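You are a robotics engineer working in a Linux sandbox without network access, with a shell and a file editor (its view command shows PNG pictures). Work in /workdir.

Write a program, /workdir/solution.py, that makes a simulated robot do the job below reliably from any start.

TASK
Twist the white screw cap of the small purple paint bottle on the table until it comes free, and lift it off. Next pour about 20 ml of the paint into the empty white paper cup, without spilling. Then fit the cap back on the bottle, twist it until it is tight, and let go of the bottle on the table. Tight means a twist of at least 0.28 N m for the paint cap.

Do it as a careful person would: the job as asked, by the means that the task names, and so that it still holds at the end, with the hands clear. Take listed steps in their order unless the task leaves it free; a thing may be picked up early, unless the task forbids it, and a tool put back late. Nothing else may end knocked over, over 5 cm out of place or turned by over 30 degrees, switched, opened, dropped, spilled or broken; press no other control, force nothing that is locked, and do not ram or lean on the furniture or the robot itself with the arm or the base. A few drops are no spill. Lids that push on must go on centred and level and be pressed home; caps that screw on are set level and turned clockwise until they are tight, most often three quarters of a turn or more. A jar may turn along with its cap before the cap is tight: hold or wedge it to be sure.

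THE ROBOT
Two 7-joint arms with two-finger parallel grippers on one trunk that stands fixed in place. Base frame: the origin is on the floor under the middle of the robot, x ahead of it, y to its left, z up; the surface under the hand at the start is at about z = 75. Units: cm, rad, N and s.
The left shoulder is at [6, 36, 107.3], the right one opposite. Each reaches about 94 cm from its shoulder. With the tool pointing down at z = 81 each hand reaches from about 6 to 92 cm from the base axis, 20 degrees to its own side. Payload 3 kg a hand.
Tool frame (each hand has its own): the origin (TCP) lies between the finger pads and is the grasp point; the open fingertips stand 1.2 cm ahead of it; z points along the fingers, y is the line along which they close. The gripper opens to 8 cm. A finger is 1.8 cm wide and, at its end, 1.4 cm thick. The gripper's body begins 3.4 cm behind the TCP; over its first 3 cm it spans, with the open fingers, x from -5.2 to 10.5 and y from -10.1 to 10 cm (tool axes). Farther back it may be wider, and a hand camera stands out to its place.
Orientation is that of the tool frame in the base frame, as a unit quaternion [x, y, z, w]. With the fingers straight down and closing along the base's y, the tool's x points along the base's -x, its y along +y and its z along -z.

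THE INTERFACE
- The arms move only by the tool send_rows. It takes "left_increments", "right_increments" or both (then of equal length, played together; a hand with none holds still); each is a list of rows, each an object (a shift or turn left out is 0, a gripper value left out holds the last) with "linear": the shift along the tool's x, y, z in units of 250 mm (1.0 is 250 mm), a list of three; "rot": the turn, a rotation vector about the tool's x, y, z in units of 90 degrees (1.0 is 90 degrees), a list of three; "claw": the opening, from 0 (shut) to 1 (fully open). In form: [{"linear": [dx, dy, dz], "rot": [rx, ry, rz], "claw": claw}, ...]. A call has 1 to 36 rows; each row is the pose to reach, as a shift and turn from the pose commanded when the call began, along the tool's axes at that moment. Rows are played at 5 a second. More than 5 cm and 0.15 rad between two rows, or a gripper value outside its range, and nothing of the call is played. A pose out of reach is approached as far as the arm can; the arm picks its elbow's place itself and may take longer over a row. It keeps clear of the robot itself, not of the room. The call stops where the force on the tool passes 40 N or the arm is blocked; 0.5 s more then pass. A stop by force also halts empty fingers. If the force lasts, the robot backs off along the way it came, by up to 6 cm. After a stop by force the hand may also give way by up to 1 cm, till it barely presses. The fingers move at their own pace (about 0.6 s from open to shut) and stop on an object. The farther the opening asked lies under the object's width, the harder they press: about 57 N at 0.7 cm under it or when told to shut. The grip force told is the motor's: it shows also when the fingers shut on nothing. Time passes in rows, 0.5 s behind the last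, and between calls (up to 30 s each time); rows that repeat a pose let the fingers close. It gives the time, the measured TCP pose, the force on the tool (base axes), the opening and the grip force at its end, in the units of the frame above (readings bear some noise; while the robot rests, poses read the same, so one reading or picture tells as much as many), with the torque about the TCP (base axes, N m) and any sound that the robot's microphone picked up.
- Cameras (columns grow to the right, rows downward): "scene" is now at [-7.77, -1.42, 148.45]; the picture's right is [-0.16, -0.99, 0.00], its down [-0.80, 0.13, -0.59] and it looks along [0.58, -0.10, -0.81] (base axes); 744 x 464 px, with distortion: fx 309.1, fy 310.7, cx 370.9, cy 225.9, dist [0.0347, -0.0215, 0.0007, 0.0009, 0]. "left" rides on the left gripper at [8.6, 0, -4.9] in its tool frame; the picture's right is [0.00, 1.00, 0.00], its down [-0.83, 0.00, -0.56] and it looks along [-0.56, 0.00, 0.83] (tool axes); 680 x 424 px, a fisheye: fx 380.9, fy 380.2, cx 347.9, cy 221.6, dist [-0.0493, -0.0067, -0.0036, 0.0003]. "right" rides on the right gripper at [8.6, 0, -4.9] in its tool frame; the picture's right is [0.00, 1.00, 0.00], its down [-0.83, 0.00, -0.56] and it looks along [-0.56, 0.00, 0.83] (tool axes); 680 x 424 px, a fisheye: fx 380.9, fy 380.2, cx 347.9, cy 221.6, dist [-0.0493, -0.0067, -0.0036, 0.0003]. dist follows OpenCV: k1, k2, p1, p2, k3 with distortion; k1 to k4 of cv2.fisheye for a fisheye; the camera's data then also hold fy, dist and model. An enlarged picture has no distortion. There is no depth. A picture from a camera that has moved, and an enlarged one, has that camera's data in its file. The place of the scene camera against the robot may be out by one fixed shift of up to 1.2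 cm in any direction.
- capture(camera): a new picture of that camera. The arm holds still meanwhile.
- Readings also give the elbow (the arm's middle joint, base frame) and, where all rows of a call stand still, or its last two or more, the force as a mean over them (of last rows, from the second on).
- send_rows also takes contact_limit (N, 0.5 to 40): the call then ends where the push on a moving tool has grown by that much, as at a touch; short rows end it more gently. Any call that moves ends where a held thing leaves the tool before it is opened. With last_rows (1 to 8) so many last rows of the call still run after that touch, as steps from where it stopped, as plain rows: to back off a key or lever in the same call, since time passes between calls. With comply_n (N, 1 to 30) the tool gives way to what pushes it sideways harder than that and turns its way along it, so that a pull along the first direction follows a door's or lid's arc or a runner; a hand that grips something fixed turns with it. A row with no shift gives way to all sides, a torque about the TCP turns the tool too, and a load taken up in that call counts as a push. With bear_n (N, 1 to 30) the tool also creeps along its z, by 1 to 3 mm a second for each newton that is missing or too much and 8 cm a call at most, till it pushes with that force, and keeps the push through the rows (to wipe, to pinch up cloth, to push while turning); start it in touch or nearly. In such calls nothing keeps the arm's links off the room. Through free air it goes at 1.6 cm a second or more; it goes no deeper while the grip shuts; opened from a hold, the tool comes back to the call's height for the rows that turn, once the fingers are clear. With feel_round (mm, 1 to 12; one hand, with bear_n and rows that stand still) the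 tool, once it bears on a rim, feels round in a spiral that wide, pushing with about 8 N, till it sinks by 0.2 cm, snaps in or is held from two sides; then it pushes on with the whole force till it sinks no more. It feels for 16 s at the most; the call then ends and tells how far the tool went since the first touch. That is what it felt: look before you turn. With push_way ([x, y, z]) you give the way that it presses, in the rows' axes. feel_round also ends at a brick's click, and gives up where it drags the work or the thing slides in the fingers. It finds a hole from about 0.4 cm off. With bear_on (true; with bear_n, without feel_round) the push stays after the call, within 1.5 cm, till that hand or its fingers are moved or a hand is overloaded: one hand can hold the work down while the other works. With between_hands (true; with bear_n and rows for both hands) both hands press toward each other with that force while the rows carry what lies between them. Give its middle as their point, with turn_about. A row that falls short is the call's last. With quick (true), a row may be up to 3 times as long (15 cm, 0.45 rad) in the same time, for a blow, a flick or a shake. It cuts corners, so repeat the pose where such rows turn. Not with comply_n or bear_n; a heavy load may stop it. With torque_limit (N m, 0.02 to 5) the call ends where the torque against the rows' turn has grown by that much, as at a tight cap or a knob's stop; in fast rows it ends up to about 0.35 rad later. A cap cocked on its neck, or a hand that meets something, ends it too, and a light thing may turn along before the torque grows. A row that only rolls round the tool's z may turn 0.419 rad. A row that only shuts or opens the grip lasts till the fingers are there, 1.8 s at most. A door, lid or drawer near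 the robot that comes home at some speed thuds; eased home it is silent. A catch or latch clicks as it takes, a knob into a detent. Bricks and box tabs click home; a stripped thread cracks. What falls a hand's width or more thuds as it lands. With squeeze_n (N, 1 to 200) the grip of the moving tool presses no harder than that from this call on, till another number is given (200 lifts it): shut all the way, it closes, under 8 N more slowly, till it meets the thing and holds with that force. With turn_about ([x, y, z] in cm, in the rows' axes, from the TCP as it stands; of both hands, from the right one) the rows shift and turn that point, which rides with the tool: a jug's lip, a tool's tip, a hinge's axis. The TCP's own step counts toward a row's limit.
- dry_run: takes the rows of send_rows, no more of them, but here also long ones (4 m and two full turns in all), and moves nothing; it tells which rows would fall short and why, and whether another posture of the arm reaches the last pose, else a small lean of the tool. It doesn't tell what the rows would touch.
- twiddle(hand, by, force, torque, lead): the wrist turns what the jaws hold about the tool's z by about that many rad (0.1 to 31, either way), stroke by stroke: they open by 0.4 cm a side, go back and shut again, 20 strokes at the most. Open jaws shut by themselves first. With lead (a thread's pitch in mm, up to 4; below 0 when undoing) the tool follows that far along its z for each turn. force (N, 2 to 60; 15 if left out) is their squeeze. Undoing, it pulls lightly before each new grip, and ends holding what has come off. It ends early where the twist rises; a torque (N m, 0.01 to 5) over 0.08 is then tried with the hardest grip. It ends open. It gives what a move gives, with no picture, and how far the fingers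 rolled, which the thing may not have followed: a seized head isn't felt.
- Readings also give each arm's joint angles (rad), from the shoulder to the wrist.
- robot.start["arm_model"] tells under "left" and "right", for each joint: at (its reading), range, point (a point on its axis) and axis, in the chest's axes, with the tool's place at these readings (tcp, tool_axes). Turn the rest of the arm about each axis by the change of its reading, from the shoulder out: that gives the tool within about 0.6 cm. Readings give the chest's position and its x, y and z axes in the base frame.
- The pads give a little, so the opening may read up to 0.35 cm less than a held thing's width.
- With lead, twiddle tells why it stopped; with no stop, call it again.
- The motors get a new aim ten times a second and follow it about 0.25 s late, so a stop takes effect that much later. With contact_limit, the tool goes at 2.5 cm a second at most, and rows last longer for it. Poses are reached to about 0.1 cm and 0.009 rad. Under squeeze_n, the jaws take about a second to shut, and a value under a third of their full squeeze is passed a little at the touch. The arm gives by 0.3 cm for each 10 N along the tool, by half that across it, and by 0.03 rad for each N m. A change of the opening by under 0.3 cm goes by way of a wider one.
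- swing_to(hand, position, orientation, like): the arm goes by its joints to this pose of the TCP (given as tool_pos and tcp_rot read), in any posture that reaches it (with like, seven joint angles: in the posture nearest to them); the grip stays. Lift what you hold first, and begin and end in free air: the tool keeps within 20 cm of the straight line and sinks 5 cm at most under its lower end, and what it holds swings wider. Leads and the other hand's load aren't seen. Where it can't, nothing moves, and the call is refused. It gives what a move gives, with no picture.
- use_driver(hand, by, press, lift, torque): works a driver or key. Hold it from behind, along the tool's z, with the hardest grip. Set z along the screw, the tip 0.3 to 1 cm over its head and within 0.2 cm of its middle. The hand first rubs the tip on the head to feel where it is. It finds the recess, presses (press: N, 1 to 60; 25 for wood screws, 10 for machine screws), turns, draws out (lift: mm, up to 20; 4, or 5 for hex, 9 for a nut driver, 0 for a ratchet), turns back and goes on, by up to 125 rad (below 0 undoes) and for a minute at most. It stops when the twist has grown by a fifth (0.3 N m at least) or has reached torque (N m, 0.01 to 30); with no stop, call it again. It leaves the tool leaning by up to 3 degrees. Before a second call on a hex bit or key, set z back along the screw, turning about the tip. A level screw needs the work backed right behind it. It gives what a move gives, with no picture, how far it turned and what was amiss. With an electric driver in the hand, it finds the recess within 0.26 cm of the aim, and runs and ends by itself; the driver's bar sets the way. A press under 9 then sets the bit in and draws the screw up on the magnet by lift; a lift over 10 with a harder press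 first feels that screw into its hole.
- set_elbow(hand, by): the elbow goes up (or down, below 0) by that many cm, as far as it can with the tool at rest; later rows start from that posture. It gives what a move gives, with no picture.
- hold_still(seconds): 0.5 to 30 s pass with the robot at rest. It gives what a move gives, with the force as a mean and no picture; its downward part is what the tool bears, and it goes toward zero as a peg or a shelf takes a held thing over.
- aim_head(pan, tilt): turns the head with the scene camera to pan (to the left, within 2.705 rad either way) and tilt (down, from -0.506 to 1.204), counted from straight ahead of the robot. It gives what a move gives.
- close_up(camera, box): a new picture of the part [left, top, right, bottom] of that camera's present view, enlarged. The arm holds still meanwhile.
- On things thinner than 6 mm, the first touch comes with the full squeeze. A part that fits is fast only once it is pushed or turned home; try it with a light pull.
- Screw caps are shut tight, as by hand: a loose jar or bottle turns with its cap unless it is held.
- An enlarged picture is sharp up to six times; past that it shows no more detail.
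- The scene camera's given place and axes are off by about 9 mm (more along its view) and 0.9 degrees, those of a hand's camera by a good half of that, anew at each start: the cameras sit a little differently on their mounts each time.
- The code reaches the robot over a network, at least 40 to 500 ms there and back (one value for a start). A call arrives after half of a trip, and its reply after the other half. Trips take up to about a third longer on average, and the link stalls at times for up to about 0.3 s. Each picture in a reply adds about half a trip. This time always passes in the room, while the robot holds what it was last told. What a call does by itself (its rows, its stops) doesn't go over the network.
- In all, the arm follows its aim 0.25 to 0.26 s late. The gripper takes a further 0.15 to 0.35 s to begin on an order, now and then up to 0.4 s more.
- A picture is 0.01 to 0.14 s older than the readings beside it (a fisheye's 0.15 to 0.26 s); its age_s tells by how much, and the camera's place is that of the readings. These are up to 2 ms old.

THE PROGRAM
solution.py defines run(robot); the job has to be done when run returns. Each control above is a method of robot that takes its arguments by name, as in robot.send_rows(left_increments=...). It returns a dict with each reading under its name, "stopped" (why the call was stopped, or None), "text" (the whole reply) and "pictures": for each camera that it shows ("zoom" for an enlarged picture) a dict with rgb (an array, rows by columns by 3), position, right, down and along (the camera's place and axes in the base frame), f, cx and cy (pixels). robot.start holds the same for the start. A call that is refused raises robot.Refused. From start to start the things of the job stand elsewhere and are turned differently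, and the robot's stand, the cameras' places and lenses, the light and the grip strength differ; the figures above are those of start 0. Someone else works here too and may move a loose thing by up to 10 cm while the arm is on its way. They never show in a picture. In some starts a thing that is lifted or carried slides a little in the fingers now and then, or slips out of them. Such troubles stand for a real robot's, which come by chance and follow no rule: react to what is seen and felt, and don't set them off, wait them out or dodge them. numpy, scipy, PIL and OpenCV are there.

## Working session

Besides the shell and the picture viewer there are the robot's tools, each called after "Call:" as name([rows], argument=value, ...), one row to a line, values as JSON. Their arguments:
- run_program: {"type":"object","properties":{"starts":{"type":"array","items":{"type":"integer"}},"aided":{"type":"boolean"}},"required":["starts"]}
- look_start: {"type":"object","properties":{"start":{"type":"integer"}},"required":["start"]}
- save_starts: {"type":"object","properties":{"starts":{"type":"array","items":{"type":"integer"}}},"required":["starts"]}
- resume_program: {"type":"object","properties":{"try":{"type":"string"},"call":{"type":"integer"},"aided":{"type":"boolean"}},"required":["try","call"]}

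Start 0 reads:
clock: 0.0
left_tool_pos: [43.53, 29.64, 107.86]
left_tcp_rot: [0.0, 1.0, 0.0, 0.0]
left_contact_force: [-0.5, -0.5, 0.3]
left_ft_torque: [0.0, 0.01, -0.04]
left_width: 7.99
left_grip_force: 0.1
left_joint angles: [0.079, -0.525, 0.082, 2.569, 0.045, 1.096, 0.129]
left_elbow: [-2.83, 36.23, 138.71]
right_tool_pos: [59.78, -5.87, 112.15]
right_tcp_rot: [0.0, 1.0, 0.0, 0.0]
right_contact_force: [-0.1, -1.1, 0.4]
right_ft_torque: [-0.01, 0.0, -0.01]
right_width: 7.99
right_grip_force: 0.0
right_joint angles: [0.431, 0.182, 0.087, 1.705, -0.017, 1.257, 0.522]
right_elbow: [18.21, -29.55, 136.69]
chest position: [-0.01, -0.0, 107.31]
chest axes: [[1.0, -0.0002, 0.0], [0.0002, 1.0, 0.0], [0.0, 0.0, 1.0]]
head pan, tilt: [-0.164, 0.946]
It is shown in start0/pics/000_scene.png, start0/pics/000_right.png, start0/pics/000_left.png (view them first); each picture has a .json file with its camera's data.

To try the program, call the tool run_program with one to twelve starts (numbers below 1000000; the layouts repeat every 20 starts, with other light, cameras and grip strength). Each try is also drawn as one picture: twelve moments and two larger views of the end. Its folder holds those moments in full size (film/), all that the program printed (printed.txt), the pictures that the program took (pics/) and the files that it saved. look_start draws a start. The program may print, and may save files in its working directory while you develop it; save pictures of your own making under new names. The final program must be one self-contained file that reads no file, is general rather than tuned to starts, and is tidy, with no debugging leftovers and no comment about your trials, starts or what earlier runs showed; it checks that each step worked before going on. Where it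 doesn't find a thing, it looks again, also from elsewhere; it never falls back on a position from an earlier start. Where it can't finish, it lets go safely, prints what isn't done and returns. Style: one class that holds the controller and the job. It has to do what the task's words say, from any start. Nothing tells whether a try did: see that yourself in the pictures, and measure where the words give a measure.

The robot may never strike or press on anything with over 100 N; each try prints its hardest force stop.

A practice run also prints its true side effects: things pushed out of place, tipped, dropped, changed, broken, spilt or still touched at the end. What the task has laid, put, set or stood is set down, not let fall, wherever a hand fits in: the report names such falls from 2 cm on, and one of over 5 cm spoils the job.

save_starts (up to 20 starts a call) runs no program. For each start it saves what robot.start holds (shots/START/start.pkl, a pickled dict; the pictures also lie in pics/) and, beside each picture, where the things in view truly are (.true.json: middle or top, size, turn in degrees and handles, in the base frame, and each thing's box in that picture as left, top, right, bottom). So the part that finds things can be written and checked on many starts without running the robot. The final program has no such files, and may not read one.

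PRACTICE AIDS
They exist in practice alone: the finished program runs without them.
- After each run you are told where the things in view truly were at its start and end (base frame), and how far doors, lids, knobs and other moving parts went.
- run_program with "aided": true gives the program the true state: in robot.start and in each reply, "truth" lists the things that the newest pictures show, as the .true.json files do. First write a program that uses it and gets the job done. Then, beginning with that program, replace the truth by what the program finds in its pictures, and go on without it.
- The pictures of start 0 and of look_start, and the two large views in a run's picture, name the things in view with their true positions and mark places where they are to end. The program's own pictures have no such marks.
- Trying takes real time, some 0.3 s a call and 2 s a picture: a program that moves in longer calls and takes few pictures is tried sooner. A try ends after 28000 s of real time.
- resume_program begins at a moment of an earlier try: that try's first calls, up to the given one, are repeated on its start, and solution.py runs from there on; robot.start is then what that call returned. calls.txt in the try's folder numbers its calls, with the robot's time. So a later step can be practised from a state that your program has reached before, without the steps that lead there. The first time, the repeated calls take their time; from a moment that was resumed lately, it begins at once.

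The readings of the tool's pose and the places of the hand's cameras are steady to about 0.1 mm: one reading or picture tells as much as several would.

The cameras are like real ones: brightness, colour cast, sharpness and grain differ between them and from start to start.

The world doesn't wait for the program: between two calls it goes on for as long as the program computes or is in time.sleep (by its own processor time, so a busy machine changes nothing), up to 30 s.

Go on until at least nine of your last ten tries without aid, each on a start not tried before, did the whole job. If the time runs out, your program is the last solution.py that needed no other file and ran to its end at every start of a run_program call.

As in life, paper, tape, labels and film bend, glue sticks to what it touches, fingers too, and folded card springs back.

```bash
cd /workdir && ls -laR . | head -50 && cat start0/pics/*.json && nproc && free -g && python3 -c "import cv2, scipy, numpy; print(cv2.__version__, scipy.__version__, numpy.__version__)"
```

```text
.:
total 16
drwxr-xr-x  4 agent agent 4096 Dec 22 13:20 .
drwxr-xr-x 22 root  root  4096 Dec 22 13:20 ..
drwxr-xr-x  2 agent agent 4096 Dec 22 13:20 pics
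drwxr-xr-x  3 agent agent 4096 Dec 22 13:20 start0

./pics:
total 8
drwxr-xr-x 2 agent agent 4096 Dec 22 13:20 .
drwxr-xr-x 4 agent agent 4096 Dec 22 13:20 ..

./start0:
total 12
drwxr-xr-x 3 agent agent 4096 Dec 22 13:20 .
drwxr-xr-x 4 agent agent 4096 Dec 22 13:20 ..
drwxr-xr-x 2 agent agent 4096 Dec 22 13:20 pics

./start0/pics:
total 1188
drwxr-xr-x 2 agent agent   4096 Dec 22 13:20 .
drwxr-xr-x 3 agent agent   4096 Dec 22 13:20 ..
-rw-r--r-- 1 agent agent    271 Jan  1  1970 000_left.json
-rw-r--r-- 1 agent agent 360815 Jan  1  1970 000_left.png
-rw-r--r-- 1 agent agent    271 Jan  1  1970 000_right.json
-rw-r--r-- 1 agent agent 375971 Jan  1  1970 000_right.png
-rw-r--r-- 1 agent agent    272 Jan  1  1970 000_scene.json
-rw-r--r-- 1 agent agent 454641 Jan  1  1970 000_scene.png
{"position": [34.89, 29.54, 112.88], "right": [-0.0006, 1.0, 0.0005], "down": [0.8275, 0.0002, 0.5616], "along": [0.5616, 0.0007, -0.8275], "f": 380.9, "cx": 347.9, "cy": 221.6, "fy": 380.2, "dist": [-0.0493, -0.0067, -0.0036, 0.0003], "model": "fisheye", "age_s": 0.234}{"position": [51.11, -5.84, 116.97], "right": [-0.0011, 1.0, 0.0003], "down": [0.8276, 0.0008, 0.5613], "along": [0.5613, 0.0009, -0.8276], "f": 380.9, "cx": 347.9, "cy": 221.6, "fy": 380.2, "dist": [-0.0493, -0.0067, -0.0036, 0.0003], "model": "fisheye", "age_s": 0.223}{"position": [-7.77, -1.42, 148.45], "right": [-0.1633, -0.9866, 0.0], "down": [-0.8, 0.1324, -0.5852], "along": [0.5773, -0.0955, -0.8109], "f": 309.1, "cx": 370.9, "cy": 225.9, "fy": 310.7, "dist": [0.0347, -0.0215, 0.0007, 0.0009, 0], "model": "radial", "age_s": 0.056}2
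               total        used        free      shared  buff/cache   available
Mem:               3           0           3           0           0           3
Swap:              0           0           0
4.12.0 1.16.1 2.3.5
```

View /workdir/start0/pics/000_scene.png

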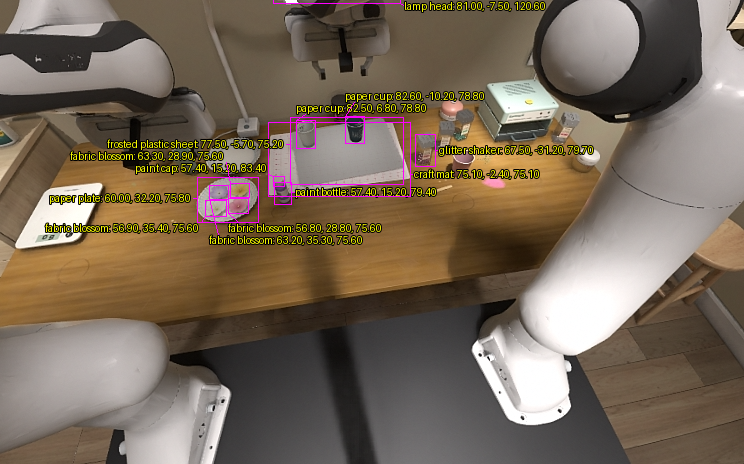

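View /workdir/start0/pics/000_right.png

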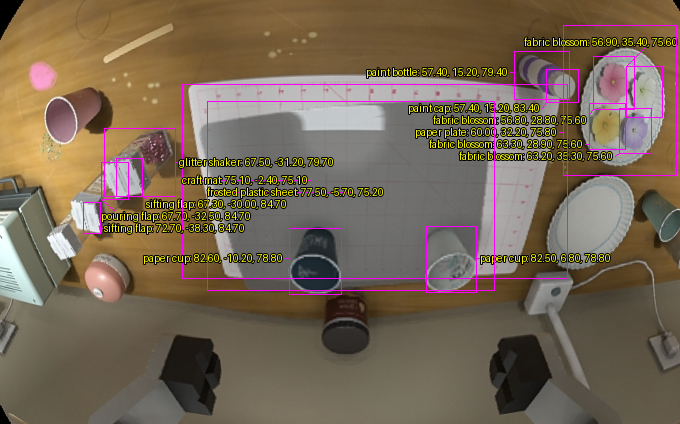

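View /workdir/start0/pics/000_left.png

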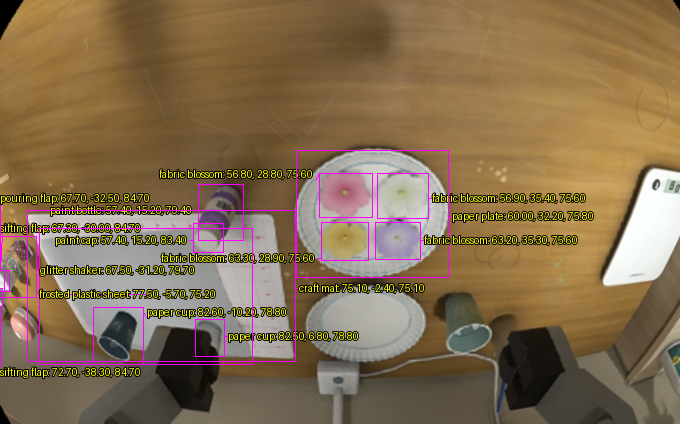

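Call:
save_starts(starts=[0,1,2,3,4,5,6,7,8,9,10,11,12,13,14,15,16,17,18,19])

```text
shots/0: start.pkl, pics/000_scene.true.json, pics/000_right.true.json, pics/000_left.true.json
shots/1: start.pkl, pics/000_scene.true.json, pics/000_right.true.json, pics/000_left.true.json
shots/2: start.pkl, pics/000_scene.true.json, pics/000_right.true.json, pics/000_left.true.json
shots/3: start.pkl, pics/000_scene.true.json, pics/000_right.true.json, pics/000_left.true.json
shots/4: start.pkl, pics/000_scene.true.json, pics/000_right.true.json, pics/000_left.true.json
shots/5: start.pkl, pics/000_scene.true.json, pics/000_right.true.json, pics/000_left.true.json
shots/6: start.pkl, pics/000_scene.true.json, pics/000_right.true.json, pics/000_left.true.json
shots/7: start.pkl, pics/000_scene.true.json, pics/000_right.true.json, pics/000_left.true.json
shots/8: start.pkl, pics/000_scene.true.json, pics/000_right.true.json, pics/000_left.true.json
shots/9: start.pkl, pics/000_scene.true.json, pics/000_right.true.json, pics/000_left.true.json
shots/10: start.pkl, pics/000_scene.true.json, pics/000_right.true.json, pics/000_left.true.json
shots/11: start.pkl, pics/000_scene.true.json, pics/000_right.true.json, pics/000_left.true.json
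shots/12: start.pkl, pics/000_scene.true.json, pics/000_right.true.json, pics/000_left.true.json
shots/13: start.pkl, pics/000_scene.true.json, pics/000_right.true.json, pics/000_left.true.json
shots/14: start.pkl, pics/000_scene.true.json, pics/000_right.true.json, pics/000_left.true.json
shots/15: start.pkl, pics/000_scene.true.json, pics/000_right.true.json, pics/000_left.true.json
shots/16: start.pkl, pics/000_scene.true.json, pics/000_right.true.json, pics/000_left.true.json
shots/17: start.pkl, pics/000_scene.true.json, pics/000_right.true.json, pics/000_left.true.json
shots/18: start.pkl, pics/000_scene.true.json, pics/000_right.true.json, pics/000_left.true.json
shots/19: start.pkl, pics/000_scene.true.json, pics/000_right.true.json, pics/000_left.true.json
```

```bash
cd /workdir && ls shots/0 shots/0/pics && cat shots/0/pics/000_scene.true.json && python3 -c "
import pickle
d=pickle.load(open('shots/0/start.pkl','rb'))
for k,v in d.items():
    if k=='pictures':
        for c,p in v.items(): print(c,{a:(b.shape if a=='rgb' else b) for a,b in p.items()})
    else: print(k,':',v)
"
```

```text
shots/0:
pics
start.pkl

shots/0/pics:
000_left.json
000_left.png
000_left.true.json
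000_right.json
000_right.png
000_right.true.json
000_scene.json
000_scene.png
000_scene.true.json
{"time_s": 0.0, "things": [{"name": "paint bottle", "centre": [57.4, 15.2, 79.4], "size": [3.4, 3.4, 8.8], "yaw": 109.0, "tilt": 0, "foot_top_z": [75.0, 83.8], "box": [274, 182, 291, 204]}, {"name": "paper cup", "centre": [82.5, 6.8, 78.8], "size": [6.1, 6.1, 7.1], "yaw": 58.0, "tilt": 0, "foot_top_z": [75.3, 82.4], "box": [296, 120, 315, 148]}, {"name": "lamp head", "centre": [81.0, -7.5, 120.6], "handles": [[78.2, -17.5, 120.6]], "moves": "turns", "axis": [0.0, -1.0, 0.0], "pivot": [81.0, -7.5, 120.6], "now": 0.0, "shut_open": [-40.0, 40.0], "box": [273, -19, 400, 3]}, {"name": "paint cap", "centre": [57.4, 15.2, 83.4], "size": [2.7, 2.7, 1.5], "yaw": 109.0, "tilt": 0, "foot_top_z": [82.6, 84.1], "box": [273, 176, 284, 186]}, {"name": "fabric blossom", "centre": [56.8, 28.8, 75.6], "size": [5.7, 5.8, 1.1], "yaw": -65.0, "tilt": 0, "foot_top_z": [75.1, 76.2], "box": [228, 198, 248, 213]}, {"name": "fabric blossom", "centre": [56.9, 35.4, 75.6], "size": [5.6, 5.8, 1.1], "yaw": -90.0, "tilt": 0, "foot_top_z": [75.1, 76.2], "box": [205, 200, 226, 216]}, {"name": "paper plate", "centre": [60.0, 32.2, 75.8], "size": [17.6, 17.2, 1.6], "yaw": -90.0, "tilt": 0, "foot_top_z": [75.0, 76.6], "box": [197, 177, 258, 222]}, {"name": "sifting flap", "centre": [67.3, -30.0, 84.7], "handles": [[67.2, -28.9, 84.7]], "moves": "turns", "axis": [0.99, 0.14, 0.0], "pivot": [67.5, -30.9, 84.8], "now": -0.0, "shut_open": [0.0, 100.0]}, {"name": "fabric blossom", "centre": [63.3, 28.9, 75.6], "size": [5.4, 5.8, 1.1], "yaw": -15.0, "tilt": 0, "foot_top_z": [75.1, 76.2], "box": [230, 183, 249, 197]}, {"name": "fabric blossom", "centre": [63.2, 35.3, 75.6], "size": [5.6, 5.8, 1.1], "yaw": -40.0, "tilt":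 0, "foot_top_z": [75.1, 76.2], "box": [209, 185, 228, 199]}, {"name": "pouring flap", "centre": [67.7, -32.5, 84.7], "handles": [[67.8, -33.5, 84.7]], "moves": "turns", "axis": [-0.99, -0.14, 0.0], "pivot": [67.5, -31.5, 84.8], "now": -0.0, "shut_open": [0.0, 100.0]}, {"name": "craft mat", "centre": [75.1, -2.4, 75.1], "size": [45.7, 30.2, 0.2], "yaw": -90.0, "tilt": 0, "foot_top_z": [75.0, 75.2], "box": [268, 122, 410, 196]}, {"name": "paper cup", "centre": [82.6, -10.2, 78.8], "size": [6.1, 6.1, 7.1], "yaw": -90.0, "tilt": 0, "foot_top_z": [75.3, 82.4], "box": [345, 116, 364, 143]}, {"name": "frosted plastic sheet", "centre": [77.5, -5.7, 75.2], "size": [35.4, 27.9, 0.1], "yaw": -85.0, "tilt": 0, "foot_top_z": [75.2, 75.3], "box": [291, 117, 403, 184]}, {"name": "glitter shaker", "centre": [67.5, -31.2, 79.7], "size": [4.3, 4.3, 9.5], "yaw": -82.0, "tilt": 0, "foot_top_z": [75.0, 84.5], "box": [415, 134, 435, 166]}, {"name": "sifting flap", "centre": [72.7, -38.3, 84.7], "handles": [[72.9, -37.2, 84.7]], "moves": "turns", "axis": [0.98, -0.17, 0.0], "pivot": [72.5, -39.2, 84.8], "now": -0.0, "shut_open": [0.0, 100.0]}]}stopped : None
text : clock: 0.0
left_tool_pos: [43.53, 29.64, 107.86]
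left_tcp_rot: [0.0, 1.0, 0.0, 0.0]
left_contact_force: [-0.5, -0.5, 0.3]
left_ft_torque: [0.0, 0.01, -0.04]
left_width: 7.99
left_grip_force: 0.1
left_joint angles: [0.079, -0.525, 0.082, 2.569, 0.045, 1.096, 0.129]
left_elbow: [-2.83, 36.23, 138.71]
right_tool_pos: [59.78, -5.87, 112.15]
right_tcp_rot: [0.0, 1.0, 0.0, 0.0]
right_contact_force: [-0.1, -1.1, 0.4]
right_ft_torque: [-0.01, 0.0, -0.01]
right_width: 7.99
right_grip_force: 0.0
right_joint angles: [0.431, 0.182, 0.087, 1.705, -0.017, 1.257, 0.522]
right_elbow: [18.21, -29.55, 136.69]
chest position: [-0.01, -0.0, 107.31]
chest axes: [[1.0, -0.0002, 0.0], [0.0002, 1.0, 0.0], [0.0, 0.0, 1.0]]
head pan, tilt: [-0.164, 0.946]
clock : 0.0
left_tool_pos : [43.53, 29.64, 107.86]
left_tcp_rot : [0.0, 1.0, 0.0, 0.0]
left_contact_force : [-0.5, -0.5, 0.3]
left_ft_torque : [0.0, 0.01, -0.04]
left_width : 7.99
left_grip_force : 0.1
left_joint angles : [0.079, -0.525, 0.082, 2.569, 0.045, 1.096, 0.129]
left_elbow : [-2.83, 36.23, 138.71]
right_tool_pos : [59.78, -5.87, 112.15]
right_tcp_rot : [0.0, 1.0, 0.0, 0.0]
right_contact_force : [-0.1, -1.1, 0.4]
right_ft_torque : [-0.01, 0.0, -0.01]
right_width : 7.99
right_grip_force : 0.0
right_joint angles : [0.431, 0.182, 0.087, 1.705, -0.017, 1.257, 0.522]
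right_elbow : [18.21, -29.55, 136.69]
chest position : [-0.01, -0.0, 107.31]
chest axes : [[1.0, -0.0002, 0.0], [0.0002, 1.0, 0.0], [0.0, 0.0, 1.0]]
head pan, tilt : [-0.164, 0.946]
scene {'position': array([ -7.77,  -1.42, 148.45]), 'right': array([-0.1633, -0.9866,  0.    ]), 'down': array([-0.8   ,  0.1324, -0.5852]), 'along': array([ 0.5773, -0.0955, -0.8109]), 'f': 309.1, 'cx': 370.9, 'cy': 225.9, 'fy': 310.7, 'dist': array([ 0.0347, -0.0215,  0.0007,  0.0009,  0.    ]), 'model': 'radial', 'age_s': 0.056, 'rgb': (464, 744, 3)}
right {'position': array([ 51.11,  -5.84, 116.97]), 'right': array([-1.1e-03,  1.0e+00,  3.0e-04]), 'down': array([8.276e-01, 8.000e-04, 5.613e-01]), 'along': array([ 0.5613,  0.0009, -0.8276]), 'f': 380.9, 'cx': 347.9, 'cy': 221.6, 'fy': 380.2, 'dist': array([-0.0493, -0.0067, -0.0036,  0.0003]), 'model': 'fisheye', 'age_s': 0.223, 'rgb': (424, 680, 3)}
left {'position': array([ 34.89,  29.54, 112.88]), 'right': array([-6.e-04,  1.e+00,  5.e-04]), 'down': array([8.275e-01, 2.000e-04, 5.616e-01]), 'along': array([ 5.616e-01,  7.000e-04, -8.275e-01]), 'f': 380.9, 'cx': 347.9, 'cy': 221.6, 'fy': 380.2, 'dist': array([-0.0493, -0.0067, -0.0036,  0.0003]), 'model': 'fisheye', 'age_s': 0.234, 'rgb': (424, 680, 3)}
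arm_model : {'left': {'at': [0.07941, -0.52587, 0.08151, 2.56982, 0.04608, 1.09676, 0.12881], 'range': [[-2.86234, 2.86234], [-1.72788, 1.72788], [-2.86234, 2.86234], [0.10472, 3.03687], [-2.86234, 2.86234], [-0.57596, 3.12414], [-3.64774, 2.07694]], 'point': [[6.0, 36.0, 0.0], [6.0, 36.0, 0.0], [-9.81, 37.26, 27.33], [-2.78, 36.02, 31.46], [34.79, 30.77, 21.26], [34.79, 30.77, 21.26], [43.51, 29.64, 10.56]], 'axis': [[0.0, 0.0, -1.0], [0.0793, 0.9969, 0.0], [0.5004, -0.0398, -0.8649], [0.1493, 0.9879, 0.0409], [-0.8823, 0.1144, 0.4566], [0.1286, 0.9917, 0.0], [0.0001, 0.0, 1.0]], 'slides': [False, False, False, False, False, False, False], 'tcp': [43.51, 29.64, 0.56], 'tool_axes': [[-1.0, 0.0002, 0.0001], [0.0002, 1.0, 0.0], [-0.0001, 0.0, -1.0]]}, 'right': {'at': [0.43022, 0.18099, 0.08814, 1.70519, -0.01658, 1.25611, 0.5222], 'range': [[-2.86234, 2.86234], [-1.72788, 1.72788], [-2.86234, 2.86234], [0.10472, 3.03687], [-2.86234, 2.86234], [-0.57596, 3.12414], [-3.64774, 2.07694]], 'point': [[6.0, -36.0, 0.0], [6.0, -36.0, 0.0], [11.17, -33.63, 31.08], [18.21, -29.6, 29.6], [52.15, -10.23, 25.56], [52.15, -10.23, 25.56], [59.77, -5.84, 14.86]], 'axis': [[0.0, 0.0, 1.0], [-0.4171, 0.9089, 0.0], [0.1636, 0.0751, 0.9837], [-0.4941, 0.8692, 0.0158], [0.8242, 0.4742, -0.3096], [-0.4987, 0.8668, 0.0], [0.0, 0.0, -1.0]], 'slides': [False, False, False, False, False, False, False], 'tcp': [59.77, -5.84, 4.86], 'tool_axes': [[-1.0, 0.0002, 0.0], [0.0002, 1.0, 0.0], [0.0, 0.0, -1.0]]}}
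```

```bash
cd /workdir && mkdir -p dev && cat > dev/summ.py <<'E'
import json,pickle,glob,sys
for s in range(20):
    d=pickle.load(open(f'shots/{s}/start.pkl','rb'))
    th={}
    for c in ('scene','left','right'):
        for t in json.load(open(f'shots/{s}/pics/000_{c}.true.json'))['things']:
            th[(t['name'],tuple(t['centre']))]=t
    print('== start',s,'L',d['left_tool_pos'],d['left_tcp_rot'],'R',d['right_tool_pos'],d['right_tcp_rot'],'chest',d['chest position'],'head',d['head pan, tilt'])
    for k,t in sorted(th.items()):
        if any(w in k[0] for w in ('blossom','flap')): continue
        print('   ',k[0],t['centre'],t.get('size'),t.get('foot_top_z'),t.get('yaw'), t.get('handles',''))
E
python3 dev/summ.py
python3 - <<'E'
from PIL import Image
for k in range(4):
    im=Image.new('RGB',(744*2,464*3))
    for i in range(6):
        s=k*6+i
        if s<20: im.paste(Image.open(f'/workdir/shots/{s}/pics/000_scene.png'),(744*(i%2),464*(i//2)))
    im.save(f'/workdir/dev/m{k}.png')
E
```

```text
== start 0 L [43.53, 29.64, 107.86] [0.0, 1.0, 0.0, 0.0] R [59.78, -5.87, 112.15] [0.0, 1.0, 0.0, 0.0] chest [-0.01, -0.0, 107.31] head [-0.164, 0.946]
    craft mat [75.1, -2.4, 75.1] [45.7, 30.2, 0.2] [75.0, 75.2] -90.0 
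    frosted plastic sheet [77.5, -5.7, 75.2] [35.4, 27.9, 0.1] [75.2, 75.3] -85.0 
    glitter shaker [67.5, -31.2, 79.7] [4.3, 4.3, 9.5] [75.0, 84.5] -82.0 
    lamp head [81.0, -7.5, 120.6] None None None [[78.2, -17.5, 120.6]]
    paint bottle [57.4, 15.2, 79.4] [3.4, 3.4, 8.8] [75.0, 83.8] 109.0 
    paint cap [57.4, 15.2, 83.4] [2.7, 2.7, 1.5] [82.6, 84.1] 109.0 
    paper cup [82.5, 6.8, 78.8] [6.1, 6.1, 7.1] [75.3, 82.4] 58.0 
    paper cup [82.6, -10.2, 78.8] [6.1, 6.1, 7.1] [75.3, 82.4] -90.0 
    paper plate [60.0, 32.2, 75.8] [17.6, 17.2, 1.6] [75.0, 76.6] -90.0 
== start 1 L [59.86, 30.72, 114.64] [0.0, 1.0, 0.0, 0.0] R [56.65, -25.26, 116.26] [0.0, 1.0, 0.0, 0.0] chest [-0.01, -0.01, 107.29] head [-0.283, 0.948]
    craft stick [58.5, -27.0, 75.1] [11.4, 1.0, 0.2] [75.0, 75.2] -78.0 
    glitter shaker [72.5, -26.2, 79.7] [4.3, 4.3, 9.5] [75.0, 84.5] -82.0 
    lamp head [86.0, -2.5, 120.6] None None None [[83.2, -12.5, 120.6]]
    paint bottle [62.6, 0.6, 79.4] [3.4, 3.4, 8.8] [75.0, 83.8] 111.0 
    paint cap [62.6, 0.6, 83.4] [2.7, 2.7, 1.5] [82.6, 84.1] 111.0 
    paper cup [65.0, -36.5, 78.6] [6.1, 6.1, 7.1] [75.0, 82.1] -90.0 
    paper cup [88.2, 10.5, 78.8] [6.1, 6.1, 7.1] [75.3, 82.4] 58.0 
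    paper plate [65.0, 37.2, 75.8] [17.6, 17.2, 1.6] [75.0, 76.6] -90.0 
== start 2 L [47.29, 29.55, 115.75] [0.0, 1.0, 0.0, 0.0] R [51.59, -18.56, 112.81] [0.0, 1.0, 0.0, 0.0] chest [-0.0, -0.01, 107.29] head [-0.239, 0.761]
    craft stick [63.5, -27.0, 75.1] [11.4, 1.0, 0.2] [75.0, 75.2] -78.0 
    glitter shaker [77.5, -26.2, 79.7] [4.3, 4.3, 9.5] [75.0, 84.5] -82.0 
    lamp head [91.1, -2.5, 120.6] None None None [[88.3, -12.5, 120.6]]
    paint bottle [64.9, 4.7, 79.4] [3.4, 3.4, 8.8] [75.0, 83.8] 59.0 
    paint cap [64.9, 4.7, 83.4] [2.7, 2.7, 1.5] [82.6, 84.1] 59.0 
    paper cup [70.0, -36.5, 78.6] [6.1, 6.1, 7.1] [75.0, 82.1] -90.0 
    paper cup [78.1, 11.2, 78.8] [6.1, 6.1, 7.1] [75.3, 82.4] 171.0 
== start 3 L [59.08, 13.62, 105.59] [0.0, 1.0, 0.0, 0.0] R [59.12, -35.65, 113.66] [0.0, 1.0, 0.0, 0.0] chest [0.01, -0.02, 107.31] head [-0.405, 0.6]
    glitter shaker [67.5, -31.2, 79.7] [4.3, 4.3, 9.5] [75.0, 84.5] -82.0 
    glitter shaker [72.5, -39.5, 79.7] [4.3, 4.3, 9.5] [75.0, 84.5] -100.0 
    lamp head [81.0, -7.5, 120.6] None None None [[78.2, -17.5, 120.6]]
    paint bottle [50.8, -5.0, 79.4] [3.4, 3.4, 8.8] [75.0, 83.8] -177.0 
    paint cap [50.8, -5.0, 83.4] [2.7, 2.7, 1.5] [82.6, 84.1] -177.0 
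    paper cup [60.0, -41.5, 78.6] [6.1, 6.1, 7.1] [75.0, 82.1] -90.0 
    paper cup [73.2, -1.6, 78.8] [6.1, 6.1, 7.1] [75.3, 82.4] 154.0 
    paper plate [60.0, 32.2, 75.8] [17.6, 17.2, 1.6] [75.0, 76.6] -90.0 
== start 4 L [59.59, 30.61, 109.84] [0.0, 1.0, 0.0, 0.0] R [49.23, -21.25, 108.3] [0.0, 1.0, 0.0, 0.0] chest [-0.0, 0.0, 107.31] head [-0.009, 0.773]
    art brush [85.7, 48.1, 83.8] [0.9, 0.9, 17.5] [75.6, 92.0] -90.0 
    craft stick [58.5, -37.0, 75.1] [11.4, 1.0, 0.2] [75.0, 75.2] -78.0 
    glitter shaker [72.5, -36.2, 79.7] [4.3, 4.3, 9.5] [75.0, 84.5] -82.0 
    lamp head [86.0, -12.5, 120.6] None None None [[83.2, -22.5, 120.6]]
    paint bottle [56.8, 7.2, 79.4] [3.4, 3.4, 8.8] [75.0, 83.8] 128.0 
    paint cap [56.8, 7.2, 83.4] [2.7, 2.7, 1.5] [82.6, 84.1] 128.0 
    paper cup [65.0, -46.5, 78.6] [6.1, 6.1, 7.1] [75.0, 82.1] -90.0 
    paper cup [73.0, -18.6, 78.8] [6.1, 6.1, 7.1] [75.3, 82.4] -152.0 
    paper cup [80.5, 41.0, 78.6] [6.1, 6.1, 7.1] [75.0, 82.1] -90.0 
    paper plate [65.0, 27.2, 75.8] [17.6, 17.2, 1.6] [75.0, 76.6] -90.0 
== start 5 L [59.1, 13.09, 110.53] [0.0, 1.0, 0.0, 0.0] R [55.36, -40.25, 115.98] [0.0, 1.0, 0.0, 0.0] chest [0.0, -0.0, 107.31] head [-0.066, 0.723]
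    craft stick [63.5, -37.0, 75.1] [11.4, 1.0, 0.2] [75.0, 75.2] -78.0 
    glitter shaker [77.5, -36.2, 79.7] [4.3, 4.3, 9.5] [75.0, 84.5] -82.0 
    lamp head [91.1, -12.5, 120.6] None None None [[88.3, -22.5, 120.6]]
    paint bottle [59.1, -18.6, 79.4] [3.4, 3.4, 8.8] [75.0, 83.8] 96.0 
    paint cap [59.1, -18.6, 83.4] [2.7, 2.7, 1.5] [82.6, 84.1] 96.0 
    paper cup [70.0, -46.5, 78.6] [6.1, 6.1, 7.1] [75.0, 82.1] -90.0 
    paper cup [84.5, -2.0, 78.8] [6.1, 6.1, 7.1] [75.3, 82.4] 78.0 
    paper plate [70.0, 27.2, 75.8] [17.6, 17.2, 1.6] [75.0, 76.6] -90.0 
== start 6 L [64.42, 11.79, 109.92] [0.0, 1.0, 0.0, 0.0] R [56.97, -38.27, 110.91] [0.0, 1.0, 0.0, 0.0] chest [-0.02, -0.0, 107.31] head [-0.141, 0.754]
    craft stick [58.5, -32.0, 75.1] [11.4, 1.0, 0.2] [75.0, 75.2] -78.0 
    glitter shaker [72.5, -31.2, 79.7] [4.3, 4.3, 9.5] [75.0, 84.5] -82.0 
    glitter shaker [77.5, -39.5, 79.7] [4.3, 4.3, 9.5] [75.0, 84.5] -100.0 
    lamp head [86.0, -7.5, 120.6] None None None [[83.2, -17.5, 120.6]]
    paint bottle [57.1, -19.5, 79.4] [3.4, 3.4, 8.8] [75.0, 83.8] 16.0 
    paint cap [57.1, -19.5, 83.4] [2.7, 2.7, 1.5] [82.6, 84.1] 16.0 
    paper cup [65.0, -41.5, 78.6] [6.1, 6.1, 7.1] [75.0, 82.1] -90.0 
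    paper cup [78.8, -10.0, 78.8] [6.1, 6.1, 7.1] [75.3, 82.4] 55.0 
== start 7 L [57.78, 14.57, 107.99] [0.0, 1.0, 0.0, 0.0] R [58.73, -32.8, 105.64] [0.0, 1.0, 0.0, 0.0] chest [0.0, 0.01, 107.29] head [0.187, 0.794]
    craft stick [58.5, -27.0, 75.1] [11.4, 1.0, 0.2] [75.0, 75.2] -78.0 
    glitter shaker [72.5, -26.2, 79.7] [4.3, 4.3, 9.5] [75.0, 84.5] -82.0 
    glitter shaker [77.5, -34.5, 79.7] [4.3, 4.3, 9.5] [75.0, 84.5] -100.0 
    glitter shaker [82.5, -42.5, 79.7] [4.3, 4.3, 9.5] [75.0, 84.5] -76.0 
    lamp head [86.0, -2.5, 120.6] None None None [[83.2, -12.5, 120.6]]
    paint bottle [57.6, -10.1, 79.4] [3.4, 3.4, 8.8] [75.0, 83.8] 27.0 
    paint cap [57.6, -10.1, 83.4] [2.7, 2.7, 1.5] [82.6, 84.1] 27.0 
    paper cup [65.0, -36.5, 78.6] [6.1, 6.1, 7.1] [75.0, 82.1] -90.0 
    paper cup [76.6, -9.7, 78.8] [6.1, 6.1, 7.1] [75.3, 82.4] 2.0 
== start 8 L [52.19, 9.54, 110.11] [0.0, 1.0, 0.0, 0.0] R [55.63, -27.94, 105.85] [0.0, 1.0, 0.0, 0.0] chest [-0.0, 0.01, 107.31] head [-0.211, 0.698]
    craft stick [58.5, -27.0, 75.1] [11.4, 1.0, 0.2] [75.0, 75.2] -78.0 
    glitter shaker [72.5, -26.2, 79.7] [4.3, 4.3, 9.5] [75.0, 84.5] -82.0 
    glitter shaker [77.5, -34.5, 79.7] [4.3, 4.3, 9.5] [75.0, 84.5] -100.0 
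    glitter shaker [82.5, -42.5, 79.7] [4.3, 4.3, 9.5] [75.0, 84.5] -76.0 
    lamp head [86.0, -2.5, 120.6] None None None [[83.2, -12.5, 120.6]]
    paint bottle [55.5, -14.5, 79.4] [3.4, 3.4, 8.8] [75.0, 83.8] 100.0 
    paint cap [55.5, -14.5, 83.4] [2.7, 2.7, 1.5] [82.6, 84.1] 100.0 
    paper cup [65.0, -36.5, 78.6] [6.1, 6.1, 7.1] [75.0, 82.1] -90.0 
    paper cup [85.7, 10.0, 78.8] [6.1, 6.1, 7.1] [75.3, 82.4] -34.0 
== start 9 L [54.23, 24.24, 111.86] [0.0, 1.0, 0.0, 0.0] R [50.79, -22.29, 108.4] [0.0, 1.0, 0.0, 0.0] chest [-0.01, 0.0, 107.29] head [0.227, 0.785]
    craft stick [53.5, -32.0, 75.1] [11.4, 1.0, 0.2] [75.0, 75.2] -78.0 
    glitter shaker [67.5, -31.2, 79.7] [4.3, 4.3, 9.5] [75.0, 84.5] -82.0 
    lamp head [81.0, -7.5, 120.6] None None None [[78.2, -17.5, 120.6]]
    paint bottle [56.3, -1.3, 79.4] [3.4, 3.4, 8.8] [75.0, 83.8] -88.0 
    paint cap [56.3, -1.3, 83.4] [2.7, 2.7, 1.5] [82.6, 84.1] -88.0 
    paper cup [60.0, -41.5, 78.6] [6.1, 6.1, 7.1] [75.0, 82.1] -90.0 
    paper cup [76.4, -0.8, 78.8] [6.1, 6.1, 7.1] [75.3, 82.4] -125.0 
    paper plate [60.0, 32.2, 75.8] [17.6, 17.2, 1.6] [75.0, 76.6] -90.0 
== start 10 L [58.54, 35.31, 106.73] [0.0, 1.0, 0.0, 0.0] R [65.82, -9.61, 114.09] [0.0, 1.0, 0.001, 0.0] chest [-0.02, -0.01, 107.31] head [0.15, 0.808]
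    art brush [80.7, 53.1, 83.8] [0.9, 0.9, 17.5] [75.6, 92.0] -90.0 
    art brush [82.3, 56.9, 83.8] [0.9, 0.9, 17.5] [75.6, 92.0] -90.0 
    lamp head [81.0, -7.5, 120.6] None None None [[78.2, -17.5, 120.6]]
    paint bottle [56.1, 13.0, 79.4] [3.4, 3.4, 8.8] [75.0, 83.8] -33.0 
    paint cap [56.1, 13.0, 83.4] [2.7, 2.7, 1.5] [82.6, 84.1] -33.0 
    paper cup [71.1, -0.9, 78.8] [6.1, 6.1, 7.1] [75.3, 82.4] -153.0 
    paper cup [75.5, 46.0, 78.6] [6.1, 6.1, 7.1] [75.0, 82.1] -90.0 
    paper cup [82.6, -10.2, 78.8] [6.1, 6.1, 7.1] [75.3, 82.4] -90.0 
    paper plate [60.0, 32.2, 75.8] [17.6, 17.2, 1.6] [75.0, 76.6] -90.0 
    paper plate [79.5, 32.2, 75.8] [17.6, 17.2, 1.6] [75.0, 76.6] -90.0 
== start 11 L [59.79, 30.66, 108.83] [0.0, 1.0, 0.0, 0.0] R [59.09, -31.16, 105.51] [0.0, 1.0, 0.0, 0.0] chest [0.0, -0.01, 107.31] head [0.34, 0.728]
    craft stick [53.5, -32.0, 75.1] [11.4, 1.0, 0.2] [75.0, 75.2] -78.0 
    glitter shaker [67.5, -31.2, 79.7] [4.3, 4.3, 9.5] [75.0, 84.5] -82.0 
    glitter shaker [72.5, -39.5, 79.7] [4.3, 4.3, 9.5] [75.0, 84.5] -100.0 
    paint bottle [55.7, 0.8, 79.4] [3.4, 3.4, 8.8] [75.0, 83.8] 50.0 
    paper cup [60.0, -41.5, 78.6] [6.1, 6.1, 7.1] [75.0, 82.1] -90.0 
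    paper cup [68.1, -0.4, 78.8] [6.1, 6.1, 7.1] [75.3, 82.4] 151.0 
    paper plate [60.0, 32.2, 75.8] [17.6, 17.2, 1.6] [75.0, 76.6] -90.0 
== start 12 L [47.46, 27.79, 112.38] [0.0, 1.0, 0.0, 0.0] R [60.62, -27.01, 115.03] [0.0, 1.0, 0.0, 0.0] chest [0.01, -0.0, 107.3] head [0.26, 0.831]
    craft stick [63.5, -37.0, 75.1] [11.4, 1.0, 0.2] [75.0, 75.2] -78.0 
    glitter shaker [77.5, -36.2, 79.7] [4.3, 4.3, 9.5] [75.0, 84.5] -82.0 
    lamp head [91.0, -12.5, 120.6] None None None [[88.2, -22.5, 120.6]]
    paint bottle [64.1, 6.1, 79.4] [3.4, 3.4, 8.8] [75.0, 83.8] -171.0 
    paint cap [64.1, 6.1, 83.4] [2.7, 2.7, 1.5] [82.6, 84.1] -171.0 
    paper cup [70.0, -46.5, 78.6] [6.1, 6.1, 7.1] [75.0, 82.1] -90.0 
    paper cup [82.0, 2.5, 78.8] [6.1, 6.1, 7.1] [75.3, 82.4] -156.0 
    paper plate [70.0, 27.2, 75.8] [17.6, 17.2, 1.6] [75.0, 76.6] -90.0 
== start 13 L [59.76, 25.28, 108.28] [0.0, 1.0, 0.0, 0.0] R [50.06, -13.19, 111.51] [0.0, 1.0, 0.0, 0.0] chest [-0.0, -0.01, 107.32] head [0.419, 0.585]
    craft stick [63.5, -27.0, 75.1] [11.4, 1.0, 0.2] [75.0, 75.2] -78.0 
    glitter shaker [77.5, -26.2, 79.7] [4.3, 4.3, 9.5] [75.0, 84.5] -82.0 
    lamp head [91.1, -2.5, 120.6] None None None [[88.3, -12.5, 120.6]]
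    paint bottle [61.0, 0.2, 79.4] [3.4, 3.4, 8.8] [75.0, 83.8] 98.0 
    paint cap [61.0, 0.2, 83.4] [2.7, 2.7, 1.5] [82.6, 84.1] 98.0 
    paper cup [84.4, 13.6, 78.8] [6.1, 6.1, 7.1] [75.3, 82.4] -86.0 
    paper plate [70.0, 37.2, 75.8] [17.6, 17.2, 1.6] [75.0, 76.6] -90.0 
== start 14 L [54.81, 24.28, 106.31] [0.0, 1.0, 0.0, 0.0] R [60.53, -31.1, 111.99] [0.0, 1.0, 0.0, 0.0] chest [0.01, -0.0, 107.29] head [0.382, 0.784]
    craft stick [63.5, -32.0, 75.1] [11.4, 1.0, 0.2] [75.0, 75.2] -78.0 
    glitter shaker [77.5, -31.2, 79.7] [4.3, 4.3, 9.5] [75.0, 84.5] -82.0 
    lamp head [91.0, -7.5, 120.6] None None None [[88.2, -17.5, 120.6]]
    paint bottle [58.8, -4.7, 79.4] [3.4, 3.4, 8.8] [75.0, 83.8] 136.0 
    paint cap [58.8, -4.7, 83.4] [2.7, 2.7, 1.5] [82.6, 84.1] 136.0 
    paper cup [70.0, -41.5, 78.6] [6.1, 6.1, 7.1] [75.0, 82.1] -90.0 
    paper cup [84.1, 0.1, 78.8] [6.1, 6.1, 7.1] [75.3, 82.4] -147.0 
    paper plate [70.0, 32.2, 75.8] [17.6, 17.2, 1.6] [75.0, 76.6] -90.0 
== start 15 L [51.85, 13.21, 112.31] [0.0, 1.0, 0.0, 0.0] R [58.66, -28.59, 106.97] [0.0, 1.0, 0.0, 0.0] chest [0.0, 0.02, 107.32] head [0.34, 0.826]
    craft stick [58.5, -32.0, 75.1] [11.4, 1.0, 0.2] [75.0, 75.2] -78.0 
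    glitter shaker [72.5, -31.2, 79.7] [4.3, 4.3, 9.5] [75.0, 84.5] -82.0 
    glitter shaker [77.5, -39.5, 79.7] [4.3, 4.3, 9.5] [75.0, 84.5] -100.0 
    glitter shaker [82.5, -47.5, 79.7] [4.3, 4.3, 9.5] [75.0, 84.5] -76.0 
    lamp head [86.0, -7.5, 120.6] None None None [[83.2, -17.5, 120.6]]
    paint bottle [57.8, -4.9, 79.4] [3.4, 3.4, 8.8] [75.0, 83.8] 116.0 
    paint cap [57.8, -4.9, 83.4] [2.7, 2.7, 1.5] [82.6, 84.1] 116.0 
    paper cup [65.0, -41.5, 78.6] [6.1, 6.1, 7.1] [75.0, 82.1] -90.0 
    paper cup [78.8, -1.4, 78.8] [6.1, 6.1, 7.1] [75.3, 82.4] -10.0 
== start 16 L [57.38, 10.53, 108.85] [0.0, 1.0, 0.0, 0.0] R [52.71, -39.57, 113.11] [0.0, 1.0, 0.0, 0.0] chest [-0.0, -0.01, 107.31] head [-0.487, 0.853]
    craft stick [63.5, -32.0, 75.1] [11.4, 1.0, 0.2] [75.0, 75.2] -78.0 
    glitter shaker [77.5, -31.2, 79.7] [4.3, 4.3, 9.5] [75.0, 84.5] -82.0 
    lamp head [91.1, -7.5, 120.6] None None None [[88.3, -17.5, 120.6]]
    paint bottle [64.5, -22.6, 79.4] [3.4, 3.4, 8.8] [75.0, 83.8] -153.0 
    paint cap [64.5, -22.6, 83.4] [2.7, 2.7, 1.5] [82.6, 84.1] -153.0 
    paper cup [70.0, -41.5, 78.6] [6.1, 6.1, 7.1] [75.0, 82.1] -90.0 
    paper cup [83.6, -8.2, 78.8] [6.1, 6.1, 7.1] [75.3, 82.4] 104.0 
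    paper plate [70.0, 32.2, 75.8] [17.6, 17.2, 1.6] [75.0, 76.6] -90.0 
== start 17 L [43.2, 38.86, 111.82] [0.0, 1.0, 0.0, 0.0] R [63.97, -12.5, 105.49] [0.0, 1.0, 0.0, 0.0] chest [-0.01, -0.0, 107.31] head [0.253, 0.771]
    craft mat [80.1, 2.6, 75.1] [45.7, 30.2, 0.2] [75.0, 75.2] -90.0 
    craft stick [58.5, -27.0, 75.1] [11.4, 1.0, 0.2] [75.0, 75.2] -78.0 
    frosted plastic sheet [82.6, -0.7, 75.2] [35.4, 27.9, 0.1] [75.2, 75.3] -85.0 
    glitter shaker [72.5, -26.2, 79.7] [4.3, 4.3, 9.5] [75.0, 84.5] -82.0 
    glitter shaker [77.5, -34.5, 79.7] [4.3, 4.3, 9.5] [75.0, 84.5] -100.0 
    lamp head [86.0, -2.5, 120.6] None None None [[83.2, -12.5, 120.6]]
    paint bottle [55.1, 19.2, 79.4] [3.4, 3.4, 8.8] [75.0, 83.8] 95.0 
    paint cap [55.1, 19.2, 83.4] [2.7, 2.7, 1.5] [82.6, 84.1] 95.0 
    paper cup [65.0, -36.5, 78.6] [6.1, 6.1, 7.1] [75.0, 82.1] -90.0 
    paper cup [81.1, 11.5, 78.8] [6.1, 6.1, 7.1] [75.3, 82.4] 32.0 
    paper cup [87.6, -5.2, 78.8] [6.1, 6.1, 7.1] [75.3, 82.4] -90.0 
== start 18 L [44.08, 29.13, 108.08] [0.0, 1.0, 0.0, 0.0] R [40.75, -5.04, 110.96] [0.0, 1.0, 0.0, 0.0] chest [0.0, -0.0, 107.29] head [-0.068, 0.894]
    paint bottle [58.5, 15.2, 79.4] [3.4, 3.4, 8.8] [75.0, 83.8] -123.0 
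    paint cap [58.5, 15.2, 83.4] [2.7, 2.7, 1.5] [82.6, 84.1] -123.0 
    paper cup [71.5, 5.4, 78.8] [6.1, 6.1, 7.1] [75.3, 82.4] -89.0 
    paper plate [65.0, 32.2, 75.8] [17.6, 17.2, 1.6] [75.0, 76.6] -90.0 
== start 19 L [52.32, 29.4, 115.89] [0.0, 1.0, 0.0, 0.0] R [67.52, -17.49, 114.19] [0.0, 1.0, 0.0, 0.0] chest [0.01, -0.0, 107.32] head [0.192, 0.679]
    glitter shaker [67.5, -26.2, 79.7] [4.3, 4.3, 9.5] [75.0, 84.5] -82.0 
    glitter shaker [72.5, -34.5, 79.7] [4.3, 4.3, 9.5] [75.0, 84.5] -100.0 
    lamp head [81.0, -2.5, 120.6] None None None [[78.2, -12.5, 120.6]]
    paint bottle [53.3, 13.8, 79.4] [3.4, 3.4, 8.8] [75.0, 83.8] -133.0 
    paint cap [53.3, 13.8, 83.4] [2.7, 2.7, 1.5] [82.6, 84.1] -133.0 
    paper cup [60.0, -36.5, 78.6] [6.1, 6.1, 7.1] [75.0, 82.1] -90.0 
    paper cup [67.0, -1.9, 78.8] [6.1, 6.1, 7.1] [75.3, 82.4] 115.0 
    paper cup [82.6, -5.2, 78.8] [6.1, 6.1, 7.1] [75.3, 82.4] -90.0 
    paper plate [60.0, 37.2, 75.8] [17.6, 17.2, 1.6] [75.0, 76.6] -90.0 
```

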